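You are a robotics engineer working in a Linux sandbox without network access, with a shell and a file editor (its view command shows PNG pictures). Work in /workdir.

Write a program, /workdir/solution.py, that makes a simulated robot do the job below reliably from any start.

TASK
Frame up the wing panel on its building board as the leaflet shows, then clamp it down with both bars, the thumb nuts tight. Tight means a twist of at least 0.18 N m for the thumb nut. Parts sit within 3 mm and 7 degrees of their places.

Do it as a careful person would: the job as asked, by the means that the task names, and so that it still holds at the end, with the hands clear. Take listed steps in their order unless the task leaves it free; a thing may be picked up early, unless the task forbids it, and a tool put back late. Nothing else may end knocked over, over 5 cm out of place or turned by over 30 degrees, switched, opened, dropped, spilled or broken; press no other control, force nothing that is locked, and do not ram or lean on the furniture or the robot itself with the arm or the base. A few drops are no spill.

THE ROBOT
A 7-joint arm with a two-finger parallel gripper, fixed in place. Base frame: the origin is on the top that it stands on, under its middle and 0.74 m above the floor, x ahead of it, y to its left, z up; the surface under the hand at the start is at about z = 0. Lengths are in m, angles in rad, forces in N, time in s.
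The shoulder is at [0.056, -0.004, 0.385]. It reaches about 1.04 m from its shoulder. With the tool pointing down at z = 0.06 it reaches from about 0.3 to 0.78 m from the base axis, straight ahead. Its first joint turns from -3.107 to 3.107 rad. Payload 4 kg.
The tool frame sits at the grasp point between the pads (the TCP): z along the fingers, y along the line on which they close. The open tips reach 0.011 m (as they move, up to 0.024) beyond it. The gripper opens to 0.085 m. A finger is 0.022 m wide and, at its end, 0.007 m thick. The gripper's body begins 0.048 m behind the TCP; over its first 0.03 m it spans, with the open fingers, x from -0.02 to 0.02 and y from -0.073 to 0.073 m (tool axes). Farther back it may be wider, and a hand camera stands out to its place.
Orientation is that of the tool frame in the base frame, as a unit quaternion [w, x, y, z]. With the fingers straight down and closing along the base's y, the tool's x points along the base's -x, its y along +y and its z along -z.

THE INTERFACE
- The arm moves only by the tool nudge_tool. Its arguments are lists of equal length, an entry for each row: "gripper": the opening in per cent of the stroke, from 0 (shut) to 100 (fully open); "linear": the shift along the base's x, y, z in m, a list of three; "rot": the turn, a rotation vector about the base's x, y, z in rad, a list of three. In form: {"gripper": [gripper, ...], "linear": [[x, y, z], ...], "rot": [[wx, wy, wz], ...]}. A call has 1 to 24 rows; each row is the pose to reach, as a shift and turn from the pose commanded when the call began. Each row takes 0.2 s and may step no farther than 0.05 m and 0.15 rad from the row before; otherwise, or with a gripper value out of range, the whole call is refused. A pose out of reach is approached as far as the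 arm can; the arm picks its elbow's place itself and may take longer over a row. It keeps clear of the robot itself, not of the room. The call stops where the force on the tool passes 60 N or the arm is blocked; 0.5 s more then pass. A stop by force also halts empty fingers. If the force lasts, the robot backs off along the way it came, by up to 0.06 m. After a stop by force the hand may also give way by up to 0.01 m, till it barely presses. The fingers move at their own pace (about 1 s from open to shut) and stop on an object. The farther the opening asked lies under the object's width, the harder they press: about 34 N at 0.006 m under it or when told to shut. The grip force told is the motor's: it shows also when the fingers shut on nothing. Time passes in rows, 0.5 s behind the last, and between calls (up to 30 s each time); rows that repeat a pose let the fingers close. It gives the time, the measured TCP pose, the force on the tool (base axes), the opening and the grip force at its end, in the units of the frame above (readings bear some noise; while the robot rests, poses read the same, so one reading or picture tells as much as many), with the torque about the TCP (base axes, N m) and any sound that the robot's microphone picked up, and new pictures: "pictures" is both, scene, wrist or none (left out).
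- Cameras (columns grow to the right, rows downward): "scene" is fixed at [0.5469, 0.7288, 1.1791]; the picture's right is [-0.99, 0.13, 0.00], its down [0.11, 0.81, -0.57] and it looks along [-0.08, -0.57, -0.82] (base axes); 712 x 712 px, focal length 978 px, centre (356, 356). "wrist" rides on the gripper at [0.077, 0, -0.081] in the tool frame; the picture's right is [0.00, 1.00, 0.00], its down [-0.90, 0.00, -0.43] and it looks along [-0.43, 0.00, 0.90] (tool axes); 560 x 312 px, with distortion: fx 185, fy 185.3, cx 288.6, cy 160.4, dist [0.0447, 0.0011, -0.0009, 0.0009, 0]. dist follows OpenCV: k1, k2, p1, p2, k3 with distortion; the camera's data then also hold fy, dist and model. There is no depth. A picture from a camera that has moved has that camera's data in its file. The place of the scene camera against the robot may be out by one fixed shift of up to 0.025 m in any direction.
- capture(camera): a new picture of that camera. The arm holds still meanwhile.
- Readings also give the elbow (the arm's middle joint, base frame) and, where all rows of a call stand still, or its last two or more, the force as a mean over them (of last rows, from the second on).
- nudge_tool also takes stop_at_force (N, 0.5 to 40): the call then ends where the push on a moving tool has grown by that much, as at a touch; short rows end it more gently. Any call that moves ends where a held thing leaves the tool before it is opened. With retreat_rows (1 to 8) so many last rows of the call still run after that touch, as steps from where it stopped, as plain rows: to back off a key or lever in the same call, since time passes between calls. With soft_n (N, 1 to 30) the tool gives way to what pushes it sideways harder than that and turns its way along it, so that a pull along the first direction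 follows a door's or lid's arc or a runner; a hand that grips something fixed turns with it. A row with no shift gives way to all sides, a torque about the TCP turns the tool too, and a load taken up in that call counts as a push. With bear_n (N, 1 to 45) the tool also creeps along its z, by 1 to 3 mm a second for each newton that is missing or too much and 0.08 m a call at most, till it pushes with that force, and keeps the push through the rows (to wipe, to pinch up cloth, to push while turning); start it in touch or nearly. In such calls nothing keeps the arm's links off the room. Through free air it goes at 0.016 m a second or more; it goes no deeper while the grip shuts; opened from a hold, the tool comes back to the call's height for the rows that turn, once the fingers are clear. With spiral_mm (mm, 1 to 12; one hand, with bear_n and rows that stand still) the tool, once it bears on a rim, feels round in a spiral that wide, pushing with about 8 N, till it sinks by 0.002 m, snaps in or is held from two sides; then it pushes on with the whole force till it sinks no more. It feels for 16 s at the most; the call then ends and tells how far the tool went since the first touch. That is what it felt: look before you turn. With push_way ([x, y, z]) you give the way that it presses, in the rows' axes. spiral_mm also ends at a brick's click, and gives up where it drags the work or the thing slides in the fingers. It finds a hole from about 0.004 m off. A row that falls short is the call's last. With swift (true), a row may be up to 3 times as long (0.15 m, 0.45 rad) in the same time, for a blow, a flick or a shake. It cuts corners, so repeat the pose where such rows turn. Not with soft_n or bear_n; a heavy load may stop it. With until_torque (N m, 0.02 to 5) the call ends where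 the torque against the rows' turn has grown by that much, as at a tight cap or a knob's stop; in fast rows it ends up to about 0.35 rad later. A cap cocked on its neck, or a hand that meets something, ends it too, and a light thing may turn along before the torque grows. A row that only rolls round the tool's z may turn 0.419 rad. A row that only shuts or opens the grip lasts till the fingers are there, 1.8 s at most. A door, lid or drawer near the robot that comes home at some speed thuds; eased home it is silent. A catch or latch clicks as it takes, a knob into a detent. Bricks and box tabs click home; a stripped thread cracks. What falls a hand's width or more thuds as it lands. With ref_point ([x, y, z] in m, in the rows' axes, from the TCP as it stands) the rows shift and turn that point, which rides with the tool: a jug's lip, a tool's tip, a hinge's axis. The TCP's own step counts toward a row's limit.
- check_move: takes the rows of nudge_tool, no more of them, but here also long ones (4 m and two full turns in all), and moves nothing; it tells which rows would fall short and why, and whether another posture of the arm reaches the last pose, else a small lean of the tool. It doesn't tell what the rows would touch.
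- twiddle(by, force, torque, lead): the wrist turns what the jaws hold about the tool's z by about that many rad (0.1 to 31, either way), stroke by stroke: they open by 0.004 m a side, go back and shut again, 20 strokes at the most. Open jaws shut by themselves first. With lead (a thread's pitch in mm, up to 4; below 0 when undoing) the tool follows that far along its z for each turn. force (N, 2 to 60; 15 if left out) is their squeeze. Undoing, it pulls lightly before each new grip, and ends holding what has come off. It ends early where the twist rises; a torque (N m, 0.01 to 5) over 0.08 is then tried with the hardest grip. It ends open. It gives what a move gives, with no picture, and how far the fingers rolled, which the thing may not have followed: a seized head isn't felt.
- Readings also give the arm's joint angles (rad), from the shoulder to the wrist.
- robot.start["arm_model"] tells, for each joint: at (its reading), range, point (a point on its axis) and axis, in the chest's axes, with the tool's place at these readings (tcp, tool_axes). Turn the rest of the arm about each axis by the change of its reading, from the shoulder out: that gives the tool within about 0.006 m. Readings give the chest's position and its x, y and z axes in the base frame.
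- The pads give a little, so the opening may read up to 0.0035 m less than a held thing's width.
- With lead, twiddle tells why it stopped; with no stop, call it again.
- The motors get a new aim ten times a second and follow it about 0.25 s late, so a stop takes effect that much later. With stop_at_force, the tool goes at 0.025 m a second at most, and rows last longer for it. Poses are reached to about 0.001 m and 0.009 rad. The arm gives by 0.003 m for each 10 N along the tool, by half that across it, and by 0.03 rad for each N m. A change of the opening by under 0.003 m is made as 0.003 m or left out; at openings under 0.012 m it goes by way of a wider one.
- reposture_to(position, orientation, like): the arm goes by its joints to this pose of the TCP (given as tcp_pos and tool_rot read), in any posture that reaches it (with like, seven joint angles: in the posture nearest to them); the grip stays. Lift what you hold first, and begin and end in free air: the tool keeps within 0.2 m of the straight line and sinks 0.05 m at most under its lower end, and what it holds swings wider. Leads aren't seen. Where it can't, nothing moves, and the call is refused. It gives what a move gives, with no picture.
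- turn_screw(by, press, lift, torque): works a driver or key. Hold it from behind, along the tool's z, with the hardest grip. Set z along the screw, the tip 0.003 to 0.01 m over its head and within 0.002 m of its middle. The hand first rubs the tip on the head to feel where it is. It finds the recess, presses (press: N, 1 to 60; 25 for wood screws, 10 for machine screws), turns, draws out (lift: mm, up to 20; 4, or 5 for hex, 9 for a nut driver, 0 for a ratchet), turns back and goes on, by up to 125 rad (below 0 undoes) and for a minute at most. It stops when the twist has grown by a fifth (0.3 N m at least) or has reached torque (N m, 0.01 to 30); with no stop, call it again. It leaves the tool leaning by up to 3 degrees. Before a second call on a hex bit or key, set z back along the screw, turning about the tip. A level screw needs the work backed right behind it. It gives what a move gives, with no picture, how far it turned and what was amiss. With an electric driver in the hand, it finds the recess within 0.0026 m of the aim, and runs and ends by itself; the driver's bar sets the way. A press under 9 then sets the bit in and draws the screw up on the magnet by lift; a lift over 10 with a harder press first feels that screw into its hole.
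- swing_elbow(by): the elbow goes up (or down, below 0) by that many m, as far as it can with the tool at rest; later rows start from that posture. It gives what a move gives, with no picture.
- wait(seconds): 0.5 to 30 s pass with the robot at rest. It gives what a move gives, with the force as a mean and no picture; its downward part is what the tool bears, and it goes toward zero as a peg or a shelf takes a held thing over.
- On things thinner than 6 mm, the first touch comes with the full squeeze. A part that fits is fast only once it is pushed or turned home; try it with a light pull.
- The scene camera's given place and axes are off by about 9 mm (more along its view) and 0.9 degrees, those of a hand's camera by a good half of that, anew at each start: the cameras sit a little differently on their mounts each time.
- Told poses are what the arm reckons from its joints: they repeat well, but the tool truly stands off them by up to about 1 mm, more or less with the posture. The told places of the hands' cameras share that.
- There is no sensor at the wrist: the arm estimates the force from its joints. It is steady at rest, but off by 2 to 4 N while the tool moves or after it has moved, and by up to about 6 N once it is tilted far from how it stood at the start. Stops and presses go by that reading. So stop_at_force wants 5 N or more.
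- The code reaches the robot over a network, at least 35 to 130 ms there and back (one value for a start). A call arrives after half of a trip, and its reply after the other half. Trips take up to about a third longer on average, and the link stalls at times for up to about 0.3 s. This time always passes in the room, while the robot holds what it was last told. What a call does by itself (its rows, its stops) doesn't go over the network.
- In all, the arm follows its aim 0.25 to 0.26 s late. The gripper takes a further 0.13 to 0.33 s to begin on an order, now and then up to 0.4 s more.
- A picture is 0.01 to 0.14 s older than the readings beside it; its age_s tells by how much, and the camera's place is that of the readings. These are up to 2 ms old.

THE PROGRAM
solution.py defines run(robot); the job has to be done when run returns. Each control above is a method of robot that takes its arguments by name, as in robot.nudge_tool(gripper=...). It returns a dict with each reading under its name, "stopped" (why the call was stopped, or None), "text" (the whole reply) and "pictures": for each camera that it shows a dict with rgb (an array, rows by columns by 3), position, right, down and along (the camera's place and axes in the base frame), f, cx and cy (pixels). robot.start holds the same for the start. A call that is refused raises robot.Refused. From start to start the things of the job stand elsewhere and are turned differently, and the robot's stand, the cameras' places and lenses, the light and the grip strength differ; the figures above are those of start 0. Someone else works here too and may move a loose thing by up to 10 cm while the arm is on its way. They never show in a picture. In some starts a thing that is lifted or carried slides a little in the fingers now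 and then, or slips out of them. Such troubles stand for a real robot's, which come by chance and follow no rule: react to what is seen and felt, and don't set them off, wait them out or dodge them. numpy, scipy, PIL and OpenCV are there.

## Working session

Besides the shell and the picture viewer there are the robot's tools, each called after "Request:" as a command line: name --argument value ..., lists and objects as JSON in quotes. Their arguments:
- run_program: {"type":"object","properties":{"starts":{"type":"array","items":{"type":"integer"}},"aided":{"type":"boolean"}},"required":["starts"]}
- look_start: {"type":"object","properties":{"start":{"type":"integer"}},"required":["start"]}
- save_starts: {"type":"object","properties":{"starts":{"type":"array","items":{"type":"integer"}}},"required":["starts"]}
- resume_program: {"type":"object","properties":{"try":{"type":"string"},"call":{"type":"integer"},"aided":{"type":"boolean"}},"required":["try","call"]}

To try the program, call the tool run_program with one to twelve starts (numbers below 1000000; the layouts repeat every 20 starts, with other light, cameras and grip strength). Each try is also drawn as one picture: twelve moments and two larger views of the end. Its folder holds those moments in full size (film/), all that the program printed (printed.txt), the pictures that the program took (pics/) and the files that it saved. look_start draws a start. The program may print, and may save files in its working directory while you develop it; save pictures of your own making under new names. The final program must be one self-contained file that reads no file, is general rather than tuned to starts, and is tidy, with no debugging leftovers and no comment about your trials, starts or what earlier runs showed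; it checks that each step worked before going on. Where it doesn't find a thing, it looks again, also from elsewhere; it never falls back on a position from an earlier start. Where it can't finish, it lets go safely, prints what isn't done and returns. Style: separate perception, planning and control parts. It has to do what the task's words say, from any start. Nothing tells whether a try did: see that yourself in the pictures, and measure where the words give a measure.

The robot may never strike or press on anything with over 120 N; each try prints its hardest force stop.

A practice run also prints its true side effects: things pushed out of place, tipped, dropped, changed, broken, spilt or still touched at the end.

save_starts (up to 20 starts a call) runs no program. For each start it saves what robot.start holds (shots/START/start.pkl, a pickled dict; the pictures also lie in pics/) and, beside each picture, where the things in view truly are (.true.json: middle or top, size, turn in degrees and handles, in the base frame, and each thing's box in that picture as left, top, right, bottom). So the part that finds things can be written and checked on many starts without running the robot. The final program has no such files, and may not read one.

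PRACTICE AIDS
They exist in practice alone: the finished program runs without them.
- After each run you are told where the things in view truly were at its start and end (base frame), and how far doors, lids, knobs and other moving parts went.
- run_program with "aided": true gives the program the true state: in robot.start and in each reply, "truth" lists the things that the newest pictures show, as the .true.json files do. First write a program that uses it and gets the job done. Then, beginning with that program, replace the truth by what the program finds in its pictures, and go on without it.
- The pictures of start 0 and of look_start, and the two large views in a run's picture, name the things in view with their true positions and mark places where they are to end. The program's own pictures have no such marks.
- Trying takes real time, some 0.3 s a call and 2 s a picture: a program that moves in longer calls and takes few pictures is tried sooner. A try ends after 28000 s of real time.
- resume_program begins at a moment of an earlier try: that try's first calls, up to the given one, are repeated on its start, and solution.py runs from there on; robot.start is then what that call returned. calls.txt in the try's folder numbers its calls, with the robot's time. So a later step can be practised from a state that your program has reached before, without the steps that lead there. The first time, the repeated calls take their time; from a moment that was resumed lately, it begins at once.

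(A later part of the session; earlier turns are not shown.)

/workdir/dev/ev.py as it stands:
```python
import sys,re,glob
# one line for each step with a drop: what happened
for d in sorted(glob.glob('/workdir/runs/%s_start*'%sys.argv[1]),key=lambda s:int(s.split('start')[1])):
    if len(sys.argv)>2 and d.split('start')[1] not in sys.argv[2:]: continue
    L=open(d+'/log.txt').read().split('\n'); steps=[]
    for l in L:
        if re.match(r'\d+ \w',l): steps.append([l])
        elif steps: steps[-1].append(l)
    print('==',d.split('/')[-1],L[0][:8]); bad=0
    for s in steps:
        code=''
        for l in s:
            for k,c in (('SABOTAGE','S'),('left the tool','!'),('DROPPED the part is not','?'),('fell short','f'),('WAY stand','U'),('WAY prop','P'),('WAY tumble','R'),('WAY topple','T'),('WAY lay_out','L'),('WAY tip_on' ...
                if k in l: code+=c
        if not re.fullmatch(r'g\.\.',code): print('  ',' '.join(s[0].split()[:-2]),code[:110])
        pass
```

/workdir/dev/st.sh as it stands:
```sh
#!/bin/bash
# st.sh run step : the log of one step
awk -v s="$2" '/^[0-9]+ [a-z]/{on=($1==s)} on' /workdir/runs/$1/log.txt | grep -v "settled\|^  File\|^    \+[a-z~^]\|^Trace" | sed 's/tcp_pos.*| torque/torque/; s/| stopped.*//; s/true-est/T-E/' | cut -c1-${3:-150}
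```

Request:
run_program --starts '[121,123,125,126,127,128,129,130,131,132,133,134]'

```text
start 121: the program ran to its end; ended at 858 s after 531 calls; force stops 0; side effects: wing nut is still touched; picture: runs/037_start121/film.png
truly, at the start (base frame, m): leading edge strip middle [0.496, -0.086, 0.017], turned -135.0 degrees; main spar middle [0.501, -0.114, 0.02], turned -135.0 degrees; rear spar middle [0.517, -0.129, 0.018], turned -135.0 degrees; top stringer middle [0.544, -0.134, 0.016], turned -135.0 degrees; trailing edge strip middle [0.565, -0.155, 0.016], turned -135.0 degrees; root rib middle [0.627, 0.214, 0.018], turned -135.0 degrees; root rib middle [0.589, 0.176, 0.018], turned -135.0 degrees; wing rib middle [0.646, 0.233, 0.018], turned -135.0 degrees; wing rib middle [0.608, 0.195, 0.018], turned -135.0 degrees; wing rib middle [0.57, 0.157, 0.018], turned -135.0 degrees; wing rib middle [0.225, -0.188, 0.018], turned -135.0 degrees; wing rib middle [0.206, -0.207, 0.018], turned -135.0 degrees; wing rib middle [0.187, -0.226, 0.018], turned -135.0 degrees; wing rib middle [0.168, -0.246, 0.018], turned -135.0 degrees; wing rib middle [0.149, -0.265, 0.018], turned -135.0 degrees; wing tip block middle [0.311, -0.3, 0.017], turned -135.0 degrees
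truly, at the end (base frame, m): leading edge strip middle [0.352, 0.058, 0.023], turned -135.0 degrees; main spar middle [0.364, 0.023, 0.026], turned -135.0 degrees; rear spar middle [0.399, -0.012, 0.024], turned -135.0 degrees; top stringer middle [0.391, 0.02, 0.033], turned -135.0 degrees; trailing edge strip middle [0.434, -0.025, 0.022], turned -135.0 degrees; root rib middle [0.482, 0.111, 0.028], turned -135.0 degrees; root rib middle [0.508, 0.138, 0.028], turned -135.0 degrees; wing rib middle [0.267, -0.105, 0.028], turned -135.0 degrees; wing rib middle [0.428, 0.057, 0.028], turned -135.0 degrees; wing rib middle [0.455, 0.084, 0.028], turned -135.0 degrees; wing rib middle [0.401, 0.03, 0.028], turned -135.0 degrees; wing rib middle [0.374, 0.003, 0.028], turned -135.0 degrees; wing rib middle [0.348, -0.024, 0.028], turned -135.0 degrees; wing rib middle [0.321, -0.051, 0.028], turned -135.0 degrees; wing rib middle [0.294, -0.078, 0.028], turned -135.0 degrees; wing tip block middle [0.252, -0.124, 0.027], turned -135.0 degrees
FAILED at 18 RuntimeError('wall clock')

start 123: the simulator could not run this start; take another

start 125: the simulator could not run this start; take another

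start 126: the simulator could not run this start; take another

start 127: the program ran to its end; ended at 987 s after 499 calls; force stops 0; side effects: none; picture: runs/037_start127/film.png
truly, at the start (base frame, m): leading edge strip middle [0.412, 0.19, 0.017], turned -90.0 degrees; main spar middle [0.435, 0.174, 0.02], turned -90.0 degrees; rear spar middle [0.457, 0.174, 0.018], turned -90.0 degrees; top stringer middle [0.479, 0.19, 0.016], turned -90.0 degrees; trailing edge strip middle [0.509, 0.19, 0.016], turned -90.0 degrees; root rib middle [0.292, 0.495, 0.018], turned -90.0 degrees; root rib middle [0.292, 0.441, 0.018], turned -90.0 degrees; wing rib middle [0.292, 0.522, 0.018], turned -90.0 degrees; wing rib middle [0.292, 0.468, 0.018], turned -90.0 degrees; wing rib middle [0.292, 0.414, 0.018], turned -90.0 degrees; wing rib middle [0.292, -0.074, 0.018], turned -90.0 degrees; wing rib middle [0.292, -0.101, 0.018], turned -90.0 degrees; wing rib middle [0.292, -0.128, 0.018], turned -90.0 degrees; wing rib middle [0.292, -0.155, 0.018], turned -90.0 degrees; wing rib middle [0.292, -0.182, 0.018], turned -90.0 degrees; wing tip block middle [0.431, -0.083, 0.017], turned -87.0 degrees
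truly, at the end (base frame, m): leading edge strip middle [0.208, 0.19, 0.023], turned -90.0 degrees; main spar middle [0.241, 0.174, 0.026], turned -90.0 degrees; rear spar middle [0.291, 0.174, 0.024], turned -90.0 degrees; top stringer middle [0.262, 0.191, 0.033], turned -90.0 degrees; trailing edge strip middle [0.324, 0.19, 0.022], turned -90.0 degrees; root rib middle [0.262, 0.319, 0.028], turned -90.0 degrees; root rib middle [0.262, 0.357, 0.028], turned -90.0 degrees; wing rib middle [0.262, 0.015, 0.028], turned -90.0 degrees; wing rib middle [0.262, 0.243, 0.028], turned -90.0 degrees; wing rib middle [0.262, 0.281, 0.028], turned -90.0 degrees; wing rib middle [0.262, 0.205, 0.028], turned -90.0 degrees; wing rib middle [0.262, 0.167, 0.028], turned -90.0 degrees; wing rib middle [0.262, 0.13, 0.028], turned -90.0 degrees; wing rib middle [0.262, 0.091, 0.028], turned -90.0 degrees; wing rib middle [0.262, 0.053, 0.028], turned -90.0 degrees; wing tip block middle [0.266, -0.01, 0.027], turned -90.0 degrees
FAILED at 18 RuntimeError('wall clock')

start 128: the program ran to its end; ended at 850 s after 536 calls; force stops 0; side effects: none; picture: runs/037_start128/film.png
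truly, at the start (base frame, m): leading edge strip middle [0.412, 0.19, 0.017], turned -90.0 degrees; main spar middle [0.435, 0.174, 0.02], turned -90.0 degrees; rear spar middle [0.457, 0.174, 0.018], turned -90.0 degrees; top stringer middle [0.479, 0.19, 0.016], turned -90.0 degrees; trailing edge strip middle [0.509, 0.19, 0.016], turned -90.0 degrees; root rib middle [0.292, 0.495, 0.018], turned -90.0 degrees; root rib middle [0.292, 0.441, 0.018], turned -90.0 degrees; wing rib middle [0.292, 0.522, 0.018], turned -90.0 degrees; wing rib middle [0.292, 0.468, 0.018], turned -90.0 degrees; wing rib middle [0.292, 0.414, 0.018], turned -90.0 degrees; wing rib middle [0.292, -0.074, 0.018], turned -90.0 degrees; wing rib middle [0.292, -0.101, 0.018], turned -90.0 degrees; wing rib middle [0.292, -0.128, 0.018], turned -90.0 degrees; wing rib middle [0.292, -0.155, 0.018], turned -90.0 degrees; wing rib middle [0.292, -0.182, 0.018], turned -90.0 degrees; wing tip block middle [0.432, -0.093, 0.017], turned -90.0 degrees
truly, at the end (base frame, m): leading edge strip middle [0.208, 0.19, 0.023], turned -90.0 degrees; main spar middle [0.241, 0.174, 0.026], turned -90.0 degrees; rear spar middle [0.291, 0.174, 0.024], turned -90.0 degrees; top stringer middle [0.262, 0.19, 0.033], turned -90.0 degrees; trailing edge strip middle [0.325, 0.19, 0.022], turned -90.0 degrees; root rib middle [0.263, 0.319, 0.028], turned -90.0 degrees; root rib middle [0.263, 0.357, 0.028], turned -90.0 degrees; wing rib middle [0.262, 0.015, 0.028], turned -90.0 degrees; wing rib middle [0.262, 0.242, 0.028], turned -90.0 degrees; wing rib middle [0.262, 0.281, 0.028], turned -90.0 degrees; wing rib middle [0.262, 0.205, 0.028], turned -90.0 degrees; wing rib middle [0.262,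 0.167, 0.028], turned -90.0 degrees; wing rib middle [0.262, 0.129, 0.028], turned -90.0 degrees; wing rib middle [0.262, 0.091, 0.028], turned -90.0 degrees; wing rib middle [0.262, 0.053, 0.028], turned -90.0 degrees; wing tip block middle [0.407, -0.27, 0.005], turned 141.0 degrees
FAILED at 15 RuntimeError('wall clock')

start 129: the program ran to its end; ended at 1018 s after 541 calls; force stops 0; side effects: none; picture: runs/037_start129/film.png
truly, at the start (base frame, m): leading edge strip middle [0.34, -0.362, 0.017], turned 180.0 degrees; main spar middle [0.324, -0.385, 0.02], turned 180.0 degrees; rear spar middle [0.324, -0.407, 0.018], turned 180.0 degrees; top stringer middle [0.34, -0.429, 0.016], turned 180.0 degrees; trailing edge strip middle [0.34, -0.459, 0.016], turned 180.0 degrees; root rib middle [0.645, -0.243, 0.018], turned 180.0 degrees; root rib middle [0.591, -0.242, 0.018], turned 180.0 degrees; wing rib middle [0.672, -0.243, 0.018], turned 180.0 degrees; wing rib middle [0.618, -0.243, 0.018], turned 180.0 degrees; wing rib middle [0.564, -0.242, 0.018], turned 180.0 degrees; wing rib middle [0.076, -0.242, 0.018], turned 180.0 degrees; wing rib middle [0.049, -0.242, 0.018], turned 180.0 degrees; wing rib middle [0.022, -0.242, 0.018], turned 180.0 degrees; wing rib middle [-0.005, -0.242, 0.018], turned 180.0 degrees; wing rib middle [-0.032, -0.242, 0.018], turned 180.0 degrees; wing tip block middle [0.056, -0.382, 0.017], turned 177.0 degrees
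truly, at the end (base frame, m): leading edge strip middle [0.34, -0.158, 0.023], turned -180.0 degrees; main spar middle [0.324, -0.191, 0.026], turned 180.0 degrees; rear spar middle [0.324, -0.241, 0.024], turned 180.0 degrees; top stringer middle [0.34, -0.212, 0.033], turned -180.0 degrees; trailing edge strip middle [0.34, -0.275, 0.022], turned -180.0 degrees; root rib middle [0.469, -0.213, 0.028], turned -180.0 degrees; root rib middle [0.507, -0.213, 0.028], turned 180.0 degrees; wing rib middle [0.165, -0.213, 0.028], turned 180.0 degrees; wing rib middle [0.393, -0.213, 0.028], turned -180.0 degrees; wing rib middle [0.431, -0.213, 0.028], turned -180.0 degrees; wing rib middle [0.355, -0.213, 0.028], turned -180.0 degrees; wing rib middle [0.317, -0.213, 0.028], turned -180.0 degrees; wing rib middle [0.279, -0.213, 0.028], turned 180.0 degrees; wing rib middle [0.241, -0.213, 0.028], turned 180.0 degrees; wing rib middle [0.203, -0.213, 0.028], turned -180.0 degrees; wing tip block middle [0.141, -0.215, 0.027], turned 180.0 degrees
FAILED at 18 RuntimeError('wall clock')

start 130: the program ran to its end; ended at 977 s after 492 calls; force stops 0; side effects: none; picture: runs/037_start130/film.png
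truly, at the start (base frame, m): leading edge strip middle [0.567, -0.015, 0.017], turned -135.0 degrees; main spar middle [0.572, -0.043, 0.02], turned -135.0 degrees; rear spar middle [0.588, -0.059, 0.018], turned -135.0 degrees; top stringer middle [0.614, -0.063, 0.016], turned -135.0 degrees; trailing edge strip middle [0.636, -0.084, 0.016], turned -135.0 degrees; root rib middle [0.698, 0.285, 0.018], turned -135.0 degrees; root rib middle [0.66, 0.247, 0.018], turned -135.0 degrees; wing rib middle [0.717, 0.304, 0.018], turned -135.0 degrees; wing rib middle [0.679, 0.266, 0.018], turned -135.0 degrees; wing rib middle [0.641, 0.228, 0.018], turned -135.0 degrees; wing rib middle [0.296, -0.117, 0.018], turned -135.0 degrees; wing rib middle [0.277, -0.137, 0.018], turned -135.0 degrees; wing rib middle [0.258, -0.156, 0.018], turned -135.0 degrees; wing rib middle [0.239, -0.175, 0.018], turned -135.0 degrees; wing rib middle [0.219, -0.194, 0.018], turned -135.0 degrees; wing tip block middle [0.382, -0.229, 0.017], turned -135.0 degrees
truly, at the end (base frame, m): leading edge strip middle [0.423, 0.129, 0.023], turned -135.0 degrees; main spar middle [0.435, 0.094, 0.026], turned -135.0 degrees; rear spar middle [0.47, 0.059, 0.024], turned -135.0 degrees; top stringer middle [0.461, 0.091, 0.033], turned -135.0 degrees; trailing edge strip middle [0.505, 0.046, 0.022], turned -135.0 degrees; root rib middle [0.552, 0.182, 0.028], turned -135.0 degrees; root rib middle [0.579, 0.209, 0.028], turned -135.0 degrees; wing rib middle [0.338, -0.034, 0.028], turned -135.0 degrees; wing rib middle [0.499, 0.128, 0.028], turned -135.0 degrees; wing rib middle [0.526, 0.155, 0.028], turned -135.0 degrees; wing rib middle [0.472, 0.101, 0.028], turned -135.0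 degrees; wing rib middle [0.445, 0.074, 0.028], turned -135.0 degrees; wing rib middle [0.418, 0.047, 0.028], turned -135.0 degrees; wing rib middle [0.391, 0.02, 0.028], turned -135.0 degrees; wing rib middle [0.365, -0.007, 0.028], turned -135.0 degrees; wing tip block middle [0.323, -0.053, 0.027], turned -135.0 degrees
FAILED at 18 RuntimeError('wall clock')

start 131: the program ran to its end; ended at 977 s after 477 calls; force stops 0; side effects: none; picture: runs/037_start131/film.png
truly, at the start (base frame, m): leading edge strip middle [0.34, -0.362, 0.017], turned 180.0 degrees; main spar middle [0.324, -0.385, 0.02], turned 180.0 degrees; rear spar middle [0.324, -0.407, 0.018], turned 180.0 degrees; top stringer middle [0.34, -0.429, 0.016], turned 180.0 degrees; trailing edge strip middle [0.34, -0.459, 0.016], turned 180.0 degrees; root rib middle [0.645, -0.243, 0.018], turned 180.0 degrees; root rib middle [0.591, -0.242, 0.018], turned 180.0 degrees; wing rib middle [0.672, -0.243, 0.018], turned 180.0 degrees; wing rib middle [0.618, -0.243, 0.018], turned 180.0 degrees; wing rib middle [0.564, -0.242, 0.018], turned 180.0 degrees; wing rib middle [0.076, -0.242, 0.018], turned 180.0 degrees; wing rib middle [0.049, -0.242, 0.018], turned 180.0 degrees; wing rib middle [0.022, -0.242, 0.018], turned 180.0 degrees; wing rib middle [-0.005, -0.242, 0.018], turned 180.0 degrees; wing rib middle [-0.032, -0.242, 0.018], turned 180.0 degrees; wing tip block middle [0.06, -0.381, 0.017], turned -180.0 degrees
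truly, at the end (base frame, m): leading edge strip middle [0.34, -0.158, 0.023], turned 180.0 degrees; main spar middle [0.324, -0.191, 0.026], turned 180.0 degrees; rear spar middle [0.324, -0.241, 0.024], turned -180.0 degrees; top stringer middle [0.34, -0.212, 0.033], turned -180.0 degrees; trailing edge strip middle [0.34, -0.275, 0.022], turned 180.0 degrees; root rib middle [0.469, -0.213, 0.028], turned -180.0 degrees; root rib middle [0.507, -0.213, 0.028], turned 180.0 degrees; wing rib middle [0.165, -0.213, 0.028], turned 180.0 degrees; wing rib middle [0.393, -0.213, 0.028], turned -180.0 degrees; wing rib middle [0.431, -0.213, 0.028], turned -180.0 degrees; wing rib middle [0.355, -0.213, 0.028], turned 180.0 degrees; wing rib middle [0.317, -0.213, 0.028], turned -180.0 degrees; wing rib middle [0.279, -0.213, 0.028], turned -180.0 degrees; wing rib middle [0.241, -0.213, 0.028], turned -180.0 degrees; wing rib middle [0.203, -0.213, 0.028], turned -180.0 degrees; wing tip block middle [0.14, -0.216, 0.027], turned -180.0 degrees
FAILED at 18 RuntimeError('wall clock')

start 132: the program ran to its end; ended at 1007 s after 486 calls; force stops 0; side effects: none; picture: runs/037_start132/film.png
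truly, at the start (base frame, m): leading edge strip middle [0.526, -0.057, 0.017], turned -135.0 degrees; main spar middle [0.537, -0.078, 0.02], turned -135.0 degrees; rear spar middle [0.552, -0.094, 0.018], turned -135.0 degrees; top stringer middle [0.579, -0.098, 0.016], turned -135.0 degrees; trailing edge strip middle [0.6, -0.119, 0.016], turned -135.0 degrees; root rib middle [0.663, 0.25, 0.018], turned -135.0 degrees; root rib middle [0.625, 0.211, 0.018], turned -135.0 degrees; wing rib middle [0.682, 0.269, 0.018], turned -135.0 degrees; wing rib middle [0.644, 0.23, 0.018], turned -135.0 degrees; wing rib middle [0.605, 0.192, 0.018], turned -135.0 degrees; wing rib middle [0.26, -0.153, 0.018], turned -135.0 degrees; wing rib middle [0.241, -0.172, 0.018], turned -135.0 degrees; wing rib middle [0.222, -0.191, 0.018], turned -135.0 degrees; wing rib middle [0.203, -0.21, 0.018], turned -135.0 degrees; wing rib middle [0.184, -0.229, 0.018], turned -135.0 degrees; wing tip block middle [0.346, -0.265, 0.017], turned -135.0 degrees
truly, at the end (base frame, m): leading edge strip middle [0.388, 0.094, 0.023], turned -135.0 degrees; main spar middle [0.4, 0.059, 0.026], turned -135.0 degrees; rear spar middle [0.435, 0.024, 0.024], turned -135.0 degrees; top stringer middle [0.426, 0.055, 0.033], turned -135.0 degrees; trailing edge strip middle [0.47, 0.011, 0.022], turned -135.0 degrees; root rib middle [0.518, 0.146, 0.028], turned -135.0 degrees; root rib middle [0.545, 0.173, 0.028], turned -135.0 degrees; wing rib middle [0.302, -0.068, 0.028], turned -135.0 degrees; wing rib middle [0.464, 0.093, 0.028], turned -135.0 degrees; wing rib middle [0.491, 0.12, 0.028], turned -135.0 degrees; wing rib middle [0.437, 0.066, 0.028], turned -135.0 degrees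; wing rib middle [0.41, 0.039, 0.028], turned -135.0 degrees; wing rib middle [0.383, 0.013, 0.028], turned -135.0 degrees; wing rib middle [0.356, -0.014, 0.028], turned -135.0 degrees; wing rib middle [0.329, -0.041, 0.028], turned -135.0 degrees; wing tip block middle [0.287, -0.088, 0.027], turned -135.0 degrees
FAILED at 18 RuntimeError('wall clock')

start 133: the program ran to its end; ended at 1039 s after 506 calls; force stops 0; side effects: none; picture: runs/037_start133/film.png
truly, at the start (base frame, m): leading edge strip middle [0.426, -0.157, 0.017], turned -135.0 degrees; main spar middle [0.431, -0.185, 0.02], turned -135.0 degrees; rear spar middle [0.446, -0.2, 0.018], turned -135.0 degrees; top stringer middle [0.473, -0.204, 0.016], turned -135.0 degrees; trailing edge strip middle [0.494, -0.226, 0.016], turned -135.0 degrees; root rib middle [0.557, 0.143, 0.018], turned -135.0 degrees; root rib middle [0.518, 0.105, 0.018], turned -135.0 degrees; wing rib middle [0.576, 0.162, 0.018], turned -135.0 degrees; wing rib middle [0.538, 0.124, 0.018], turned -135.0 degrees; wing rib middle [0.499, 0.086, 0.018], turned -135.0 degrees; wing rib middle [0.154, -0.259, 0.018], turned -135.0 degrees; wing rib middle [0.135, -0.278, 0.018], turned -135.0 degrees; wing rib middle [0.116, -0.297, 0.018], turned -135.0 degrees; wing rib middle [0.097, -0.316, 0.018], turned -135.0 degrees; wing rib middle [0.078, -0.335, 0.018], turned -135.0 degrees; wing tip block middle [0.24, -0.371, 0.017], turned -135.0 degrees
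truly, at the end (base frame, m): leading edge strip middle [0.281, -0.012, 0.023], turned -135.0 degrees; main spar middle [0.293, -0.048, 0.026], turned -135.0 degrees; rear spar middle [0.329, -0.083, 0.024], turned -135.0 degrees; top stringer middle [0.32, -0.051, 0.033], turned -135.0 degrees; trailing edge strip middle [0.364, -0.095, 0.022], turned -135.0 degrees; root rib middle [0.411, 0.04, 0.028], turned -135.0 degrees; root rib middle [0.438, 0.067, 0.028], turned -135.0 degrees; wing rib middle [0.196, -0.175, 0.028], turned -135.0 degrees; wing rib middle [0.357, -0.014, 0.028], turned -135.0 degrees; wing rib middle [0.384, 0.013, 0.028], turned -135.0 degrees; wing rib middle [0.33, -0.041, 0.028], turned -135.0 degrees; wing rib middle [0.303, -0.068, 0.028], turned -135.0 degrees; wing rib middle [0.276, -0.095, 0.028], turned -135.0 degrees; wing rib middle [0.25, -0.121, 0.028], turned -135.0 degrees; wing rib middle [0.223, -0.148, 0.028], turned -135.0 degrees; wing tip block middle [0.181, -0.195, 0.027], turned -135.0 degrees
FAILED at 18 RuntimeError('wall clock')

start 134: the program ran to its end; ended at 848 s after 499 calls; force stops 0; side effects: none; picture: runs/037_start134/film.png
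truly, at the start (base frame, m): leading edge strip middle [0.567, -0.016, 0.017], turned -135.0 degrees; main spar middle [0.572, -0.043, 0.02], turned -135.0 degrees; rear spar middle [0.588, -0.059, 0.018], turned -135.0 degrees; top stringer middle [0.614, -0.063, 0.016], turned -135.0 degrees; trailing edge strip middle [0.636, -0.084, 0.016], turned -135.0 degrees; root rib middle [0.698, 0.285, 0.018], turned -135.0 degrees; root rib middle [0.66, 0.247, 0.018], turned -135.0 degrees; wing rib middle [0.717, 0.304, 0.018], turned -135.0 degrees; wing rib middle [0.679, 0.266, 0.018], turned -135.0 degrees; wing rib middle [0.641, 0.228, 0.018], turned -135.0 degrees; wing rib middle [0.296, -0.118, 0.018], turned -135.0 degrees; wing rib middle [0.277, -0.137, 0.018], turned -135.0 degrees; wing rib middle [0.258, -0.156, 0.018], turned -135.0 degrees; wing rib middle [0.238, -0.175, 0.018], turned -135.0 degrees; wing rib middle [0.219, -0.194, 0.018], turned -135.0 degrees; wing tip block middle [0.381, -0.229, 0.017], turned -135.0 degrees
truly, at the end (base frame, m): leading edge strip middle [0.567, -0.016, 0.017], turned -135.0 degrees; main spar middle [0.435, 0.094, 0.026], turned -135.0 degrees; rear spar middle [0.47, 0.058, 0.024], turned -135.0 degrees; top stringer middle [0.614, -0.063, 0.016], turned -135.0 degrees; trailing edge strip middle [0.505, 0.046, 0.022], turned -135.0 degrees; root rib middle [0.552, 0.181, 0.028], turned -135.0 degrees; root rib middle [0.579, 0.208, 0.028], turned -135.0 degrees; wing rib middle [0.717, 0.304, 0.018], turned -135.0 degrees; wing rib middle [0.499, 0.128, 0.028], turned -135.0 degrees; wing rib middle [0.525, 0.155, 0.028], turned -135.0 degrees; wing rib middle [0.472, 0.101, 0.028], turned -135.0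 degrees; wing rib middle [0.445, 0.074, 0.028], turned -135.0 degrees; wing rib middle [0.418, 0.047, 0.028], turned -135.0 degrees; wing rib middle [0.391, 0.02, 0.028], turned -135.0 degrees; wing rib middle [0.364, -0.007, 0.028], turned -135.0 degrees; wing tip block middle [0.381, -0.229, 0.017], turned -135.0 degrees
FAILED at 11 RuntimeError('wall clock')
```

```bash
cd /workdir/dev; cp wing.py ../solution.py; python ev.py 037; for n in 121 127 128 129 130 131 132 133 134; do stat -c '%n %y' ../runs/037_start$n/{state0.pkl,state15.pkl,stateend.pkl} 2>/dev/null | cut -c13-60 | tr '\n' ' '; echo; done; ls ../runs/037_start123; ./st.sh 037_start128 15 150 | grep -v take_aim
```

```text
== 037_start121 found 20
   1 rear spar call 90 g.!sg..
   8 wing rib call 258 g.!sg..
   12 wing rib call 363 g.!sg..
   18 thumb nut call 520 g.
== 037_start123 found 20
   4 root rib call 155 g.!sg..
   12 wing rib call 337 g.!sg.wRg.wRsg.wUg.wUg.wUsD.D.D.
== 037_start125 found 20
   1 rear spar call 88 g.!sD.g..Pg..Ug..
   15 tip block call 465 g
== 037_start126 found 20
== 037_start127 found 20
   13 leading edge call 331 g?sg..
== 037_start128 found 20
   12 wing rib call 311 g..g..
   15 tip block call 396 g..g..Ug.!!g.wsg.wg..g..U
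== 037_start129 found 20
   15 tip block call 388 g.!sg.!Usg..
== 037_start130 found 20
   6 wing rib call 188 g.!sg..
== 037_start131 found 20
   18 thumb nut call 430 g....
== 037_start132 found 20
   15 tip block call 365 g..g..
== 037_start133 found 20
   12 wing rib call 312 g..g..
== 037_start134 found 20
   0 main spar call 63 g..Ug..
   1 rear spar call 108 g.!sg..
   6 wing rib call 244 g.wsg.wsD.g.wg.wsg..
   9 wing rib call 436 g....
start121/state0.pkl 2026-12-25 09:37:35.75596488 start121/state15.pkl 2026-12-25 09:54:04.3402233 start121/stateend.pkl 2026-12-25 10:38:15.775110 
start127/state0.pkl 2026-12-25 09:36:54.43453036 start127/state15.pkl 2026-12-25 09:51:36.7596176 start127/stateend.pkl 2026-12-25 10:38:19.481132 
start128/state0.pkl 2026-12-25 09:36:21.97633827 start128/state15.pkl 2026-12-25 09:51:32.8607161 start128/stateend.pkl 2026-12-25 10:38:17.704388 
start129/state0.pkl 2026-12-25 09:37:07.50333597 start129/state15.pkl 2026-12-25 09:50:45.1206925 start129/stateend.pkl 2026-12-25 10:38:15.612320 
start130/state0.pkl 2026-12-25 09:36:34.36463314 start130/state15.pkl 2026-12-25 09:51:38.1522180 start130/stateend.pkl 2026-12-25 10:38:19.725276 
start131/state0.pkl 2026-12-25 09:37:33.33890666 start131/state15.pkl 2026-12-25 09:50:40.2394412 start131/stateend.pkl 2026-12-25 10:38:17.860320 
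start132/state0.pkl 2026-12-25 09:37:53.94133610 start132/state15.pkl 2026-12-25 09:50:54.8890585 start132/stateend.pkl 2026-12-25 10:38:15.656320 
start133/state0.pkl 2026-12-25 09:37:18.04465345 start133/state15.pkl 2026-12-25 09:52:33.0922200 start133/stateend.pkl 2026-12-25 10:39:05.807195 
start134/state0.pkl 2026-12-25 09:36:55.72675016 start134/stateend.pkl 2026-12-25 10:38:17.961862 
log.txt
pics
printed.txt
solution.py
state0.pkl
state1.pkl
state10.pkl
state11.pkl
state12.pkl
state2.pkl
state3.pkl
state4.pkl
state5.pkl
state6.pkl
state7.pkl
state8.pkl
state9.pkl
15 tip block call 396 t 536.1
   grasp [262.3 170.3 16.7] [-0.0 23.8 24.4 90.0 -5.0 -0.0 48.1 0.0]
   touch [-0.1 0.3 -0.3] [0.1 1.8 2.2]  call 404
   shut 36.1
   held #113 [0.4 0.1 0.0 -0.0 0.0 0.6] 
   touch [0.6 0.5 0.5] [0.2 0.1 -0.4]  call 412
   fit locate #116 0.93 146 [182.4 3.7 31.7 -0.1 18.4 -1.0] stance 0 
   misfit 7.9 x [3.0 0.3 4.7 -0.1 18.4 -1.0] | seat 
   misfit 7.9 x [3.0 0.3 4.7 -0.1 18.4 -1.0] | seat 
   CLEARING [440.0 145.0] 4
   grasp [182.4 3.7 31.7] [-0.0 22.0 23.6 89.0 0.1 18.4 48.1 10.0]
   touch [-0.2 0.6 0.4] [-0.7 -0.5 2.1]  call 423
   shut 36.1
   touch [0.2 0.3 8.0] [-0.4 0.2 2.3] stop call 427
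   shut 36.1
   WAY stand_up
   fit locate #120 0.95 260 [440.4 145.3 5.3 0.0 0.0 -129.0] stance 0 
   misfit 397.1 x [261.0 141.9 -21.7 0.0 0.0 -129.0] | seat 
   misfit 397.1 x [261.0 141.9 -21.7 0.0 0.0 -129.0] | seat 
   grasp [440.4 145.3 5.3] [-0.0 23.8 24.4 -39.0 3.1 3.9 48.1 0.0]
   touch [-0.1 -0.2 -0.2] [-1.6 0.3 0.5]  call 441
   ! nudge_tool stopped in row 2: the held thing left the tool; the commanded pose is now the measured one 
   DROPPED the part slipped out of the fingers call 442
   shut 0.0
   ! nudge_tool stopped in row 2: the held thing left the tool; the commanded pose is now the measured one 
   DROPPED the part slipped out of the fingers call 444
   shut 0.0
   fit locate #124 0.98 251 [449.0 156.1 5.7 -0.0 -0.0 -140.1] stance 0 
   misfit 414.1 x [269.6 152.7 -21.3 -0.0 -0.0 -140.1] | seat 
   misfit 414.1 x [269.6 152.7 -21.3 -0.0 -0.0 -140.1] | seat 
   grasp [449.0 156.1 5.7] [-0.0 23.8 24.4 -50.1 3.8 3.2 48.1 0.0]
   touch [0.2 0.1 -0.4] [0.6 0.5 0.8]  call 455
   shut 2.0
   DROPPED the fingers did not shut on the part call 459
   fit locate #128 0.99 269 [457.0 163.4 5.3 -0.0 0.0 -146.8] stance 0 
   misfit 428.1 x [277.6 160.0 -21.7 -0.0 0.0 -146.8] | seat 
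   fit locate #134 0.92 168 [457.0 163.2 5.4 0.0 -0.0 -146.9] stance 0 
   misfit 428.0 x [277.6 159.8 -21.6 0.0 -0.0 -146.9] | seat 
   SEARCH [457.0 163.2 5.4 0.0 -0.0 -146.9]
   misfit 428.0 x [277.6 159.8 -21.6 0.0 -0.0 -146.9] | seat 
   grasp [457.0 163.2 5.4] [-0.0 46.9 24.0 -56.9 2.1 1.4 48.1 0.0]
   touch [-0.1 -0.1 -0.6] [-0.8 0.8 1.1]  call 485
   shut 30.4
   DROPPED the fingers did not shut on the part call 489
   fit locate #138 0.96 263 [455.1 162.6 4.8 -0.0 0.0 -148.6] stance 0 
   misfit 425.4 x [275.7 159.2 -22.2 -0.0 0.0 -148.6] | seat 
   misfit 425.4 x [275.7 159.2 -22.2 -0.0 0.0 -148.6] | seat 
   grasp [455.1 162.6 4.8] [-0.0 1.6 25.1 -58.6 8.5 5.2 48.1 0.0]
   touch [0.1 -0.4 0.2] [-0.7 0.3 2.5]  call 504
   shut 36.7
   held #140 [0.0 0.6 -0.0 0.0 0.0 0.1] 
   touch [0.3 -0.3 0.3] [-2.0 0.2 2.6]  call 513
   fit locate #143 0.96 155 [182.2 1.5 32.0 -0.2 18.2 -0.7] stance 0 
   misfit 8.0 x [2.8 -1.9 5.0 -0.2 18.2 -0.7] | seat 
   misfit 8.0 x [2.8 -1.9 5.0 -0.2 18.2 -0.7] | seat 
   CLEARING [440.0 145.0] 4
   grasp [182.2 1.5 32.0] [-0.0 28.0 17.6 89.2 -0.1 18.2 48.1 6.0]
   touch [0.3 -0.3 -0.0] [-0.3 0.9 0.8]  call 526
   shut 36.1
   touch [0.2 0.4 7.6] [-0.7 -0.4 1.9] stop call 530
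   shut 36.1
   WAY stand_up
 RuntimeError('wall clock')
```

```bash
cd /workdir/dev; grep -v "settled\|^  File\|^    \+[a-z~^]" ../runs/037_start134/log.txt | sed -n '/^6 wing/,$p' | cut -c1-150 | grep -v "take_aim" | head -120
```

```text
6 wing rib call 244 t 371.9
   grasp [-6.2 159.6 34.4] [-0.0 4.0 21.1 -179.8 -0.0 0.0 14.0 0.0]
   touch [-0.9 -0.2 -0.2] [-1.7 -0.8 2.4]  call 250
   shut 0.0
   DROPPED the fingers did not shut on the part call 254
   fit locate #83 0.83 85 [-3.4 150.1 14.3 0.0 0.0 90.0] stance 0 
   misfit 256.4 x [107.6 150.1 -13.2 0.0 0.0 90.0] | seat 
   misfit 234.8 x [69.6 150.1 -13.2 0.0 0.0 90.0] | seat 
   misfit 217.8 x [31.6 150.1 -13.2 0.0 0.0 90.0] | seat 
   misfit 206.4 x [-6.4 150.1 -13.2 0.0 0.0 90.0] | seat 
   misfit 209.5 x [-44.4 150.1 -13.2 0.0 0.0 90.0] | seat 
   misfit 229.0 x [-82.4 150.1 -13.2 0.0 0.0 90.0] | seat 
   misfit 257.2 x [-120.4 150.1 -13.2 0.0 0.0 90.0] | seat 
   misfit 291.5 x [-158.4 150.1 -13.2 0.0 0.0 90.0] | seat 
   fit locate #93 0.82 31 [5.5 37.6 34.8 -23.6 23.7 87.7] stance 0 
   misfit 189.6 x [116.5 37.6 7.3 -23.6 23.7 87.7] | seat 
   misfit 157.0 x [78.5 37.6 7.3 -23.6 23.7 87.7] | seat 
   misfit 127.5 x [40.5 37.6 7.3 -23.6 23.7 87.7] | seat 
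   misfit 103.7 x [2.5 37.6 7.3 -23.6 23.7 87.7] | seat 
   misfit 90.1 x [-35.5 37.6 7.3 -23.6 23.7 87.7] | seat 
   misfit 125.4 x [-73.5 37.6 7.3 -23.6 23.7 87.7] | seat 
   misfit 163.2 x [-111.5 37.6 7.3 -23.6 23.7 87.7] | seat 
   misfit 205.8 x [-149.5 37.6 7.3 -23.6 23.7 87.7] | seat 
   SEARCH [5.5 37.6 34.8 -23.6 23.7 87.7]
   misfit 157.0 x [78.5 37.6 7.3 -23.6 23.7 87.7] | seat 
   grasp [5.5 37.6 34.8] [-0.0 4.0 21.1 179.9 -30.2 0.1 14.0 0.0]
   touch [0.6 -0.3 -0.6] [-0.1 -0.8 1.4]  call 288
   shut 0.0
   DROPPED the fingers did not shut on the part call 292
   fit locate #97 0.81 55 [3.9 33.6 34.5 -18.9 28.0 85.6] stance 0 
   misfit 184.6 x [114.9 33.6 7.0 -18.9 28.0 85.6] | seat 
   misfit 151.4 x [76.9 33.6 7.0 -18.9 28.0 85.6] | seat 
   misfit 121.2 x [38.9 33.6 7.0 -18.9 28.0 85.6] | seat 
   misfit 96.5 x [0.9 33.6 7.0 -18.9 28.0 85.6] | seat 
   misfit 89.7 x [-37.1 33.6 7.0 -18.9 28.0 85.6] | seat 
   misfit 127.1 x [-75.1 33.6 7.0 -18.9 28.0 85.6] | seat 
   misfit 164.8 x [-113.1 33.6 7.0 -18.9 28.0 85.6] | seat 
   misfit 206.6 x [-151.1 33.6 7.0 -18.9 28.0 85.6] | seat 
   fit locate #103 0.75 36 [21.9 46.0 17.5 -67.4 -71.2 -69.7] stance 1 
   misfit 188.0 x [132.9 46.0 -10.0 -67.4 -71.2 -69.7] | seat 
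   misfit 146.1 x [94.9 46.0 -10.0 -67.4 -71.2 -69.7] | seat 
   misfit 108.2 x [56.9 46.0 -10.0 -67.4 -71.2 -69.7] | seat 
   misfit 101.8 x [18.9 46.0 -10.0 -67.4 -71.2 -69.7] | seat 
   misfit 119.4 x [-19.1 46.0 -10.0 -67.4 -71.2 -69.7] | seat 
   misfit 145.0 x [-57.1 46.0 -10.0 -67.4 -71.2 -69.7] | seat 
   misfit 175.2 x [-95.1 46.0 -10.0 -67.4 -71.2 -69.7] | seat 
   misfit 207.9 x [-133.1 46.0 -10.0 -67.4 -71.2 -69.7] | seat 
   SEARCH [21.9 46.0 17.5 -67.4 -71.2 -69.7]
   misfit 146.1 x [94.9 46.0 -10.0 -67.4 -71.2 -69.7] | seat 
   CLEARING [-120.0 -170.0] 4
   CLEARING [-120.0 -170.0] 4
   DRAG balks 2 (array([51.8, 34.7, 44.7]), array([-96.0, 0.0])) (array([51.8, 34.7, 44.7]), array([24.0, -0.0]))
   touch [0.1 -0.2 3.4] [-3.1 -0.6 2.0] stop call 315
   shut 0.0
   WAY drag
   fit locate #106 0.66 45 [40.2 58.3 38.9 33.6 18.8 -90.0] stance 0 
   misfit 216.6 x [151.2 58.3 11.4 33.6 18.8 -90.0] | seat 
   misfit 170.5 x [113.2 58.3 11.4 33.6 18.8 -90.0] | seat 
   misfit 127.8 x [75.2 58.3 11.4 33.6 18.8 -90.0] | seat 
   misfit 115.0 x [37.2 58.3 11.4 33.6 18.8 -90.0] | seat 
   misfit 125.1 x [-0.8 58.3 11.4 33.6 18.8 -90.0] | seat 
   misfit 144.9 x [-38.8 58.3 11.4 33.6 18.8 -90.0] | seat 
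   misfit 170.9 x [-76.8 58.3 11.4 33.6 18.8 -90.0] | seat 
   misfit 200.7 x [-114.8 58.3 11.4 33.6 18.8 -90.0] | seat 
   misfit 170.5 x [113.2 58.3 11.4 33.6 18.8 -90.0] | seat 
   grasp [40.2 58.3 38.9] [0.0 -8.0 21.1 176.9 32.9 -10.2 14.0 12.0]
   touch [0.1 -0.2 0.4] [-4.3 0.2 2.2]  call 333
   shut 0.0
   DROPPED the fingers did not shut on the part call 337
   fit locate #110 0.71 60 [39.8 60.1 39.4 33.5 17.5 -89.5] stance 0 
   misfit 217.0 x [150.8 60.1 11.9 33.5 17.5 -89.5] | seat 
   misfit 171.2 x [112.8 60.1 11.9 33.5 17.5 -89.5] | seat 
   misfit 128.9 x [74.8 60.1 11.9 33.5 17.5 -89.5] | seat 
   misfit 116.4 x [36.8 60.1 11.9 33.5 17.5 -89.5] | seat 
   misfit 126.6 x [-1.2 60.1 11.9 33.5 17.5 -89.5] | seat 
   misfit 146.2 x [-39.2 60.1 11.9 33.5 17.5 -89.5] | seat 
   misfit 172.1 x [-77.2 60.1 11.9 33.5 17.5 -89.5] | seat 
   misfit 201.8 x [-115.2 60.1 11.9 33.5 17.5 -89.5] | seat 
   misfit 171.2 x [112.8 60.1 11.9 33.5 17.5 -89.5] | seat 
   grasp [39.8 60.1 39.4] [0.0 4.0 21.1 177.5 32.1 -10.8 14.0 0.0]
   touch [0.2 0.2 -0.1] [-2.6 0.7 2.5]  call 350
   shut 0.0
   DROPPED the fingers did not shut on the part call 354
   fit locate #114 0.72 58 [36.4 60.5 39.3 33.1 16.4 -90.0] stance 0 
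   misfit 213.0 x [147.4 60.5 11.8 33.1 16.4 -90.0] | seat 
   misfit 167.4 x [109.4 60.5 11.8 33.1 16.4 -90.0] | seat 
   misfit 125.8 x [71.4 60.5 11.8 33.1 16.4 -90.0] | seat 
   misfit 117.6 x [33.4 60.5 11.8 33.1 16.4 -90.0] | seat 
   misfit 128.7 x [-4.6 60.5 11.8 33.1 16.4 -90.0] | seat 
   misfit 148.8 x [-42.6 60.5 11.8 33.1 16.4 -90.0] | seat 
   misfit 175.0 x [-80.6 60.5 11.8 33.1 16.4 -90.0] | seat 
   misfit 205.0 x [-118.6 60.5 11.8 33.1 16.4 -90.0] | seat 
   fit locate #124 0.86 128 [270.9 30.2 17.5 -0.0 -0.0 -0.1] stance 0 
   misfit 511.0 x [381.9 30.2 -10.0 -0.0 -0.0 -0.1] | seat 
   misfit 460.6 x [343.9 30.2 -10.0 -0.0 -0.0 -0.1] | seat 
   misfit 410.1 x [305.9 30.2 -10.0 -0.0 -0.0 -0.1] | seat 
   misfit 359.8 x [267.9 30.2 -10.0 -0.0 -0.0 -0.1] | seat 
   misfit 309.5 x [229.9 30.2 -10.0 -0.0 -0.0 -0.1] | seat 
   misfit 259.4 x [191.9 30.2 -10.0 -0.0 -0.0 -0.1] | seat 
   misfit 209.6 x [153.9 30.2 -10.0 -0.0 -0.0 -0.1] | seat 
   misfit 160.3 x [115.9 30.2 -10.0 -0.0 -0.0 -0.1] | seat 
   SEARCH [270.9 30.2 17.5 -0.0 -0.0 -0.1]
   misfit 460.6 x [343.9 30.2 -10.0 -0.0 -0.0 -0.1] | seat 
   grasp [-297.8 30.3 18.2] [-0.0 4.0 21.1 90.0 -0.0 -0.0 14.0 0.0]
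   touch [-0.7 -0.3 -0.4] [-2.0 -0.9 2.0]  call 388
   shut 2.7
   held #126 [0.1 1.3 -0.0 -0.0 -0.0 -0.0] 
   touch [-0.6 -0.1 2.8] [-1.6 -1.1 6.0]  call 394
   fit locate #129 0.88 153 [-73.4 0.6 27.0 -0.0 -0.0 -0.2] stance 0 
   misfit 50.1 x [37.6 0.6 -0.5 -0.0 -0.0 -0.2] | seat 
   misfit 1.2 x [-0.4 0.6 -0.5 -0.0 -0.0 -0.2] | seat 
   misfit 1.2 x [-0.4 0.6 -0.5 -0.0 -0.0 -0.2] | seat 
7 wing rib call 401 t 604.2
   grasp [244.1 30.2 17.5] [-0.0 4.0 21.1 89.9 -0.0 0.0 14.0 0.0]
   touch [-0.5 0.5 0.4] [-2.0 0.0 2.5]  call 405
   shut 2.7
   held #131 [0.1 0.1 -0.0 -0.0 -0.0 -0.0] 
   touch [-0.1 -0.1 1.7] [-0.5 -1.6 3.2]  call 411
   fit locate #134 0.91 157 [-35.2 0.3 26.9 -0.0 -0.0 -0.1] stance 0 
   misfit 101.0 x [75.8 0.3 -0.6 -0.0 -0.0 -0.1] | seat 
```

```bash
cd /workdir; ls; ls dev | head -100; wc -l src/*.py; diff -q solution.py dev/wing.py
```

```text
__pycache__
dev
pics
runs
shots
solution.py
src
start0
tri.py
v
__pycache__
an.py
ba1.py
base.py
build.sh
cal.py
cal004.pkl
cal006.pkl
d1.py
d2.py
d3.py
d4.py
d5.py
d6.py
d7.py
d8.py
d9.py
e1.py
e10.py
e11.py
e12.py
e13.py
e14.py
e15.py
e16.py
e17.py
e18.py
e19.py
e2.py
e20.py
e21.py
e22.py
e23.py
e24.py
e25.py
e26.py
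e27.py
e28.py
e29.py
e3.py
e30.py
e31.py
e32.py
e33.py
e34.py
e35.py
e4.py
e5.py
e6.py
e7.py
e8.py
e9.py
ed.py
ev.py
geo.py
held.pkl
kin.py
lib1.py
m1.py
m2.py
mk.sh
planfit.py
rv.py
scenecams.pkl
scn.pkl
scn.py
show.py
src019
src022
src027
src028
src029
src032
src036
src037
st.sh
sv.py
t1.py
t10.py
t100.py
t101.py
t11.py
t12.py
t13.py
t14.py
t15.py
t2.py
t20.py
t21.py
t22.py
t23.py
t24.py
t25.py
t26.py
t3.py
t30.py
t31.py
t32.py
t33.py
t34.py
   194 src/a_geometry.py
   255 src/b_kit.py
   653 src/c_perception.py
   431 src/d_planning.py
   143 src/e_control.py
   172 src/f_lookout.py
   379 src/g_builder.py
    12 src/h_run.py
  2239 total
```

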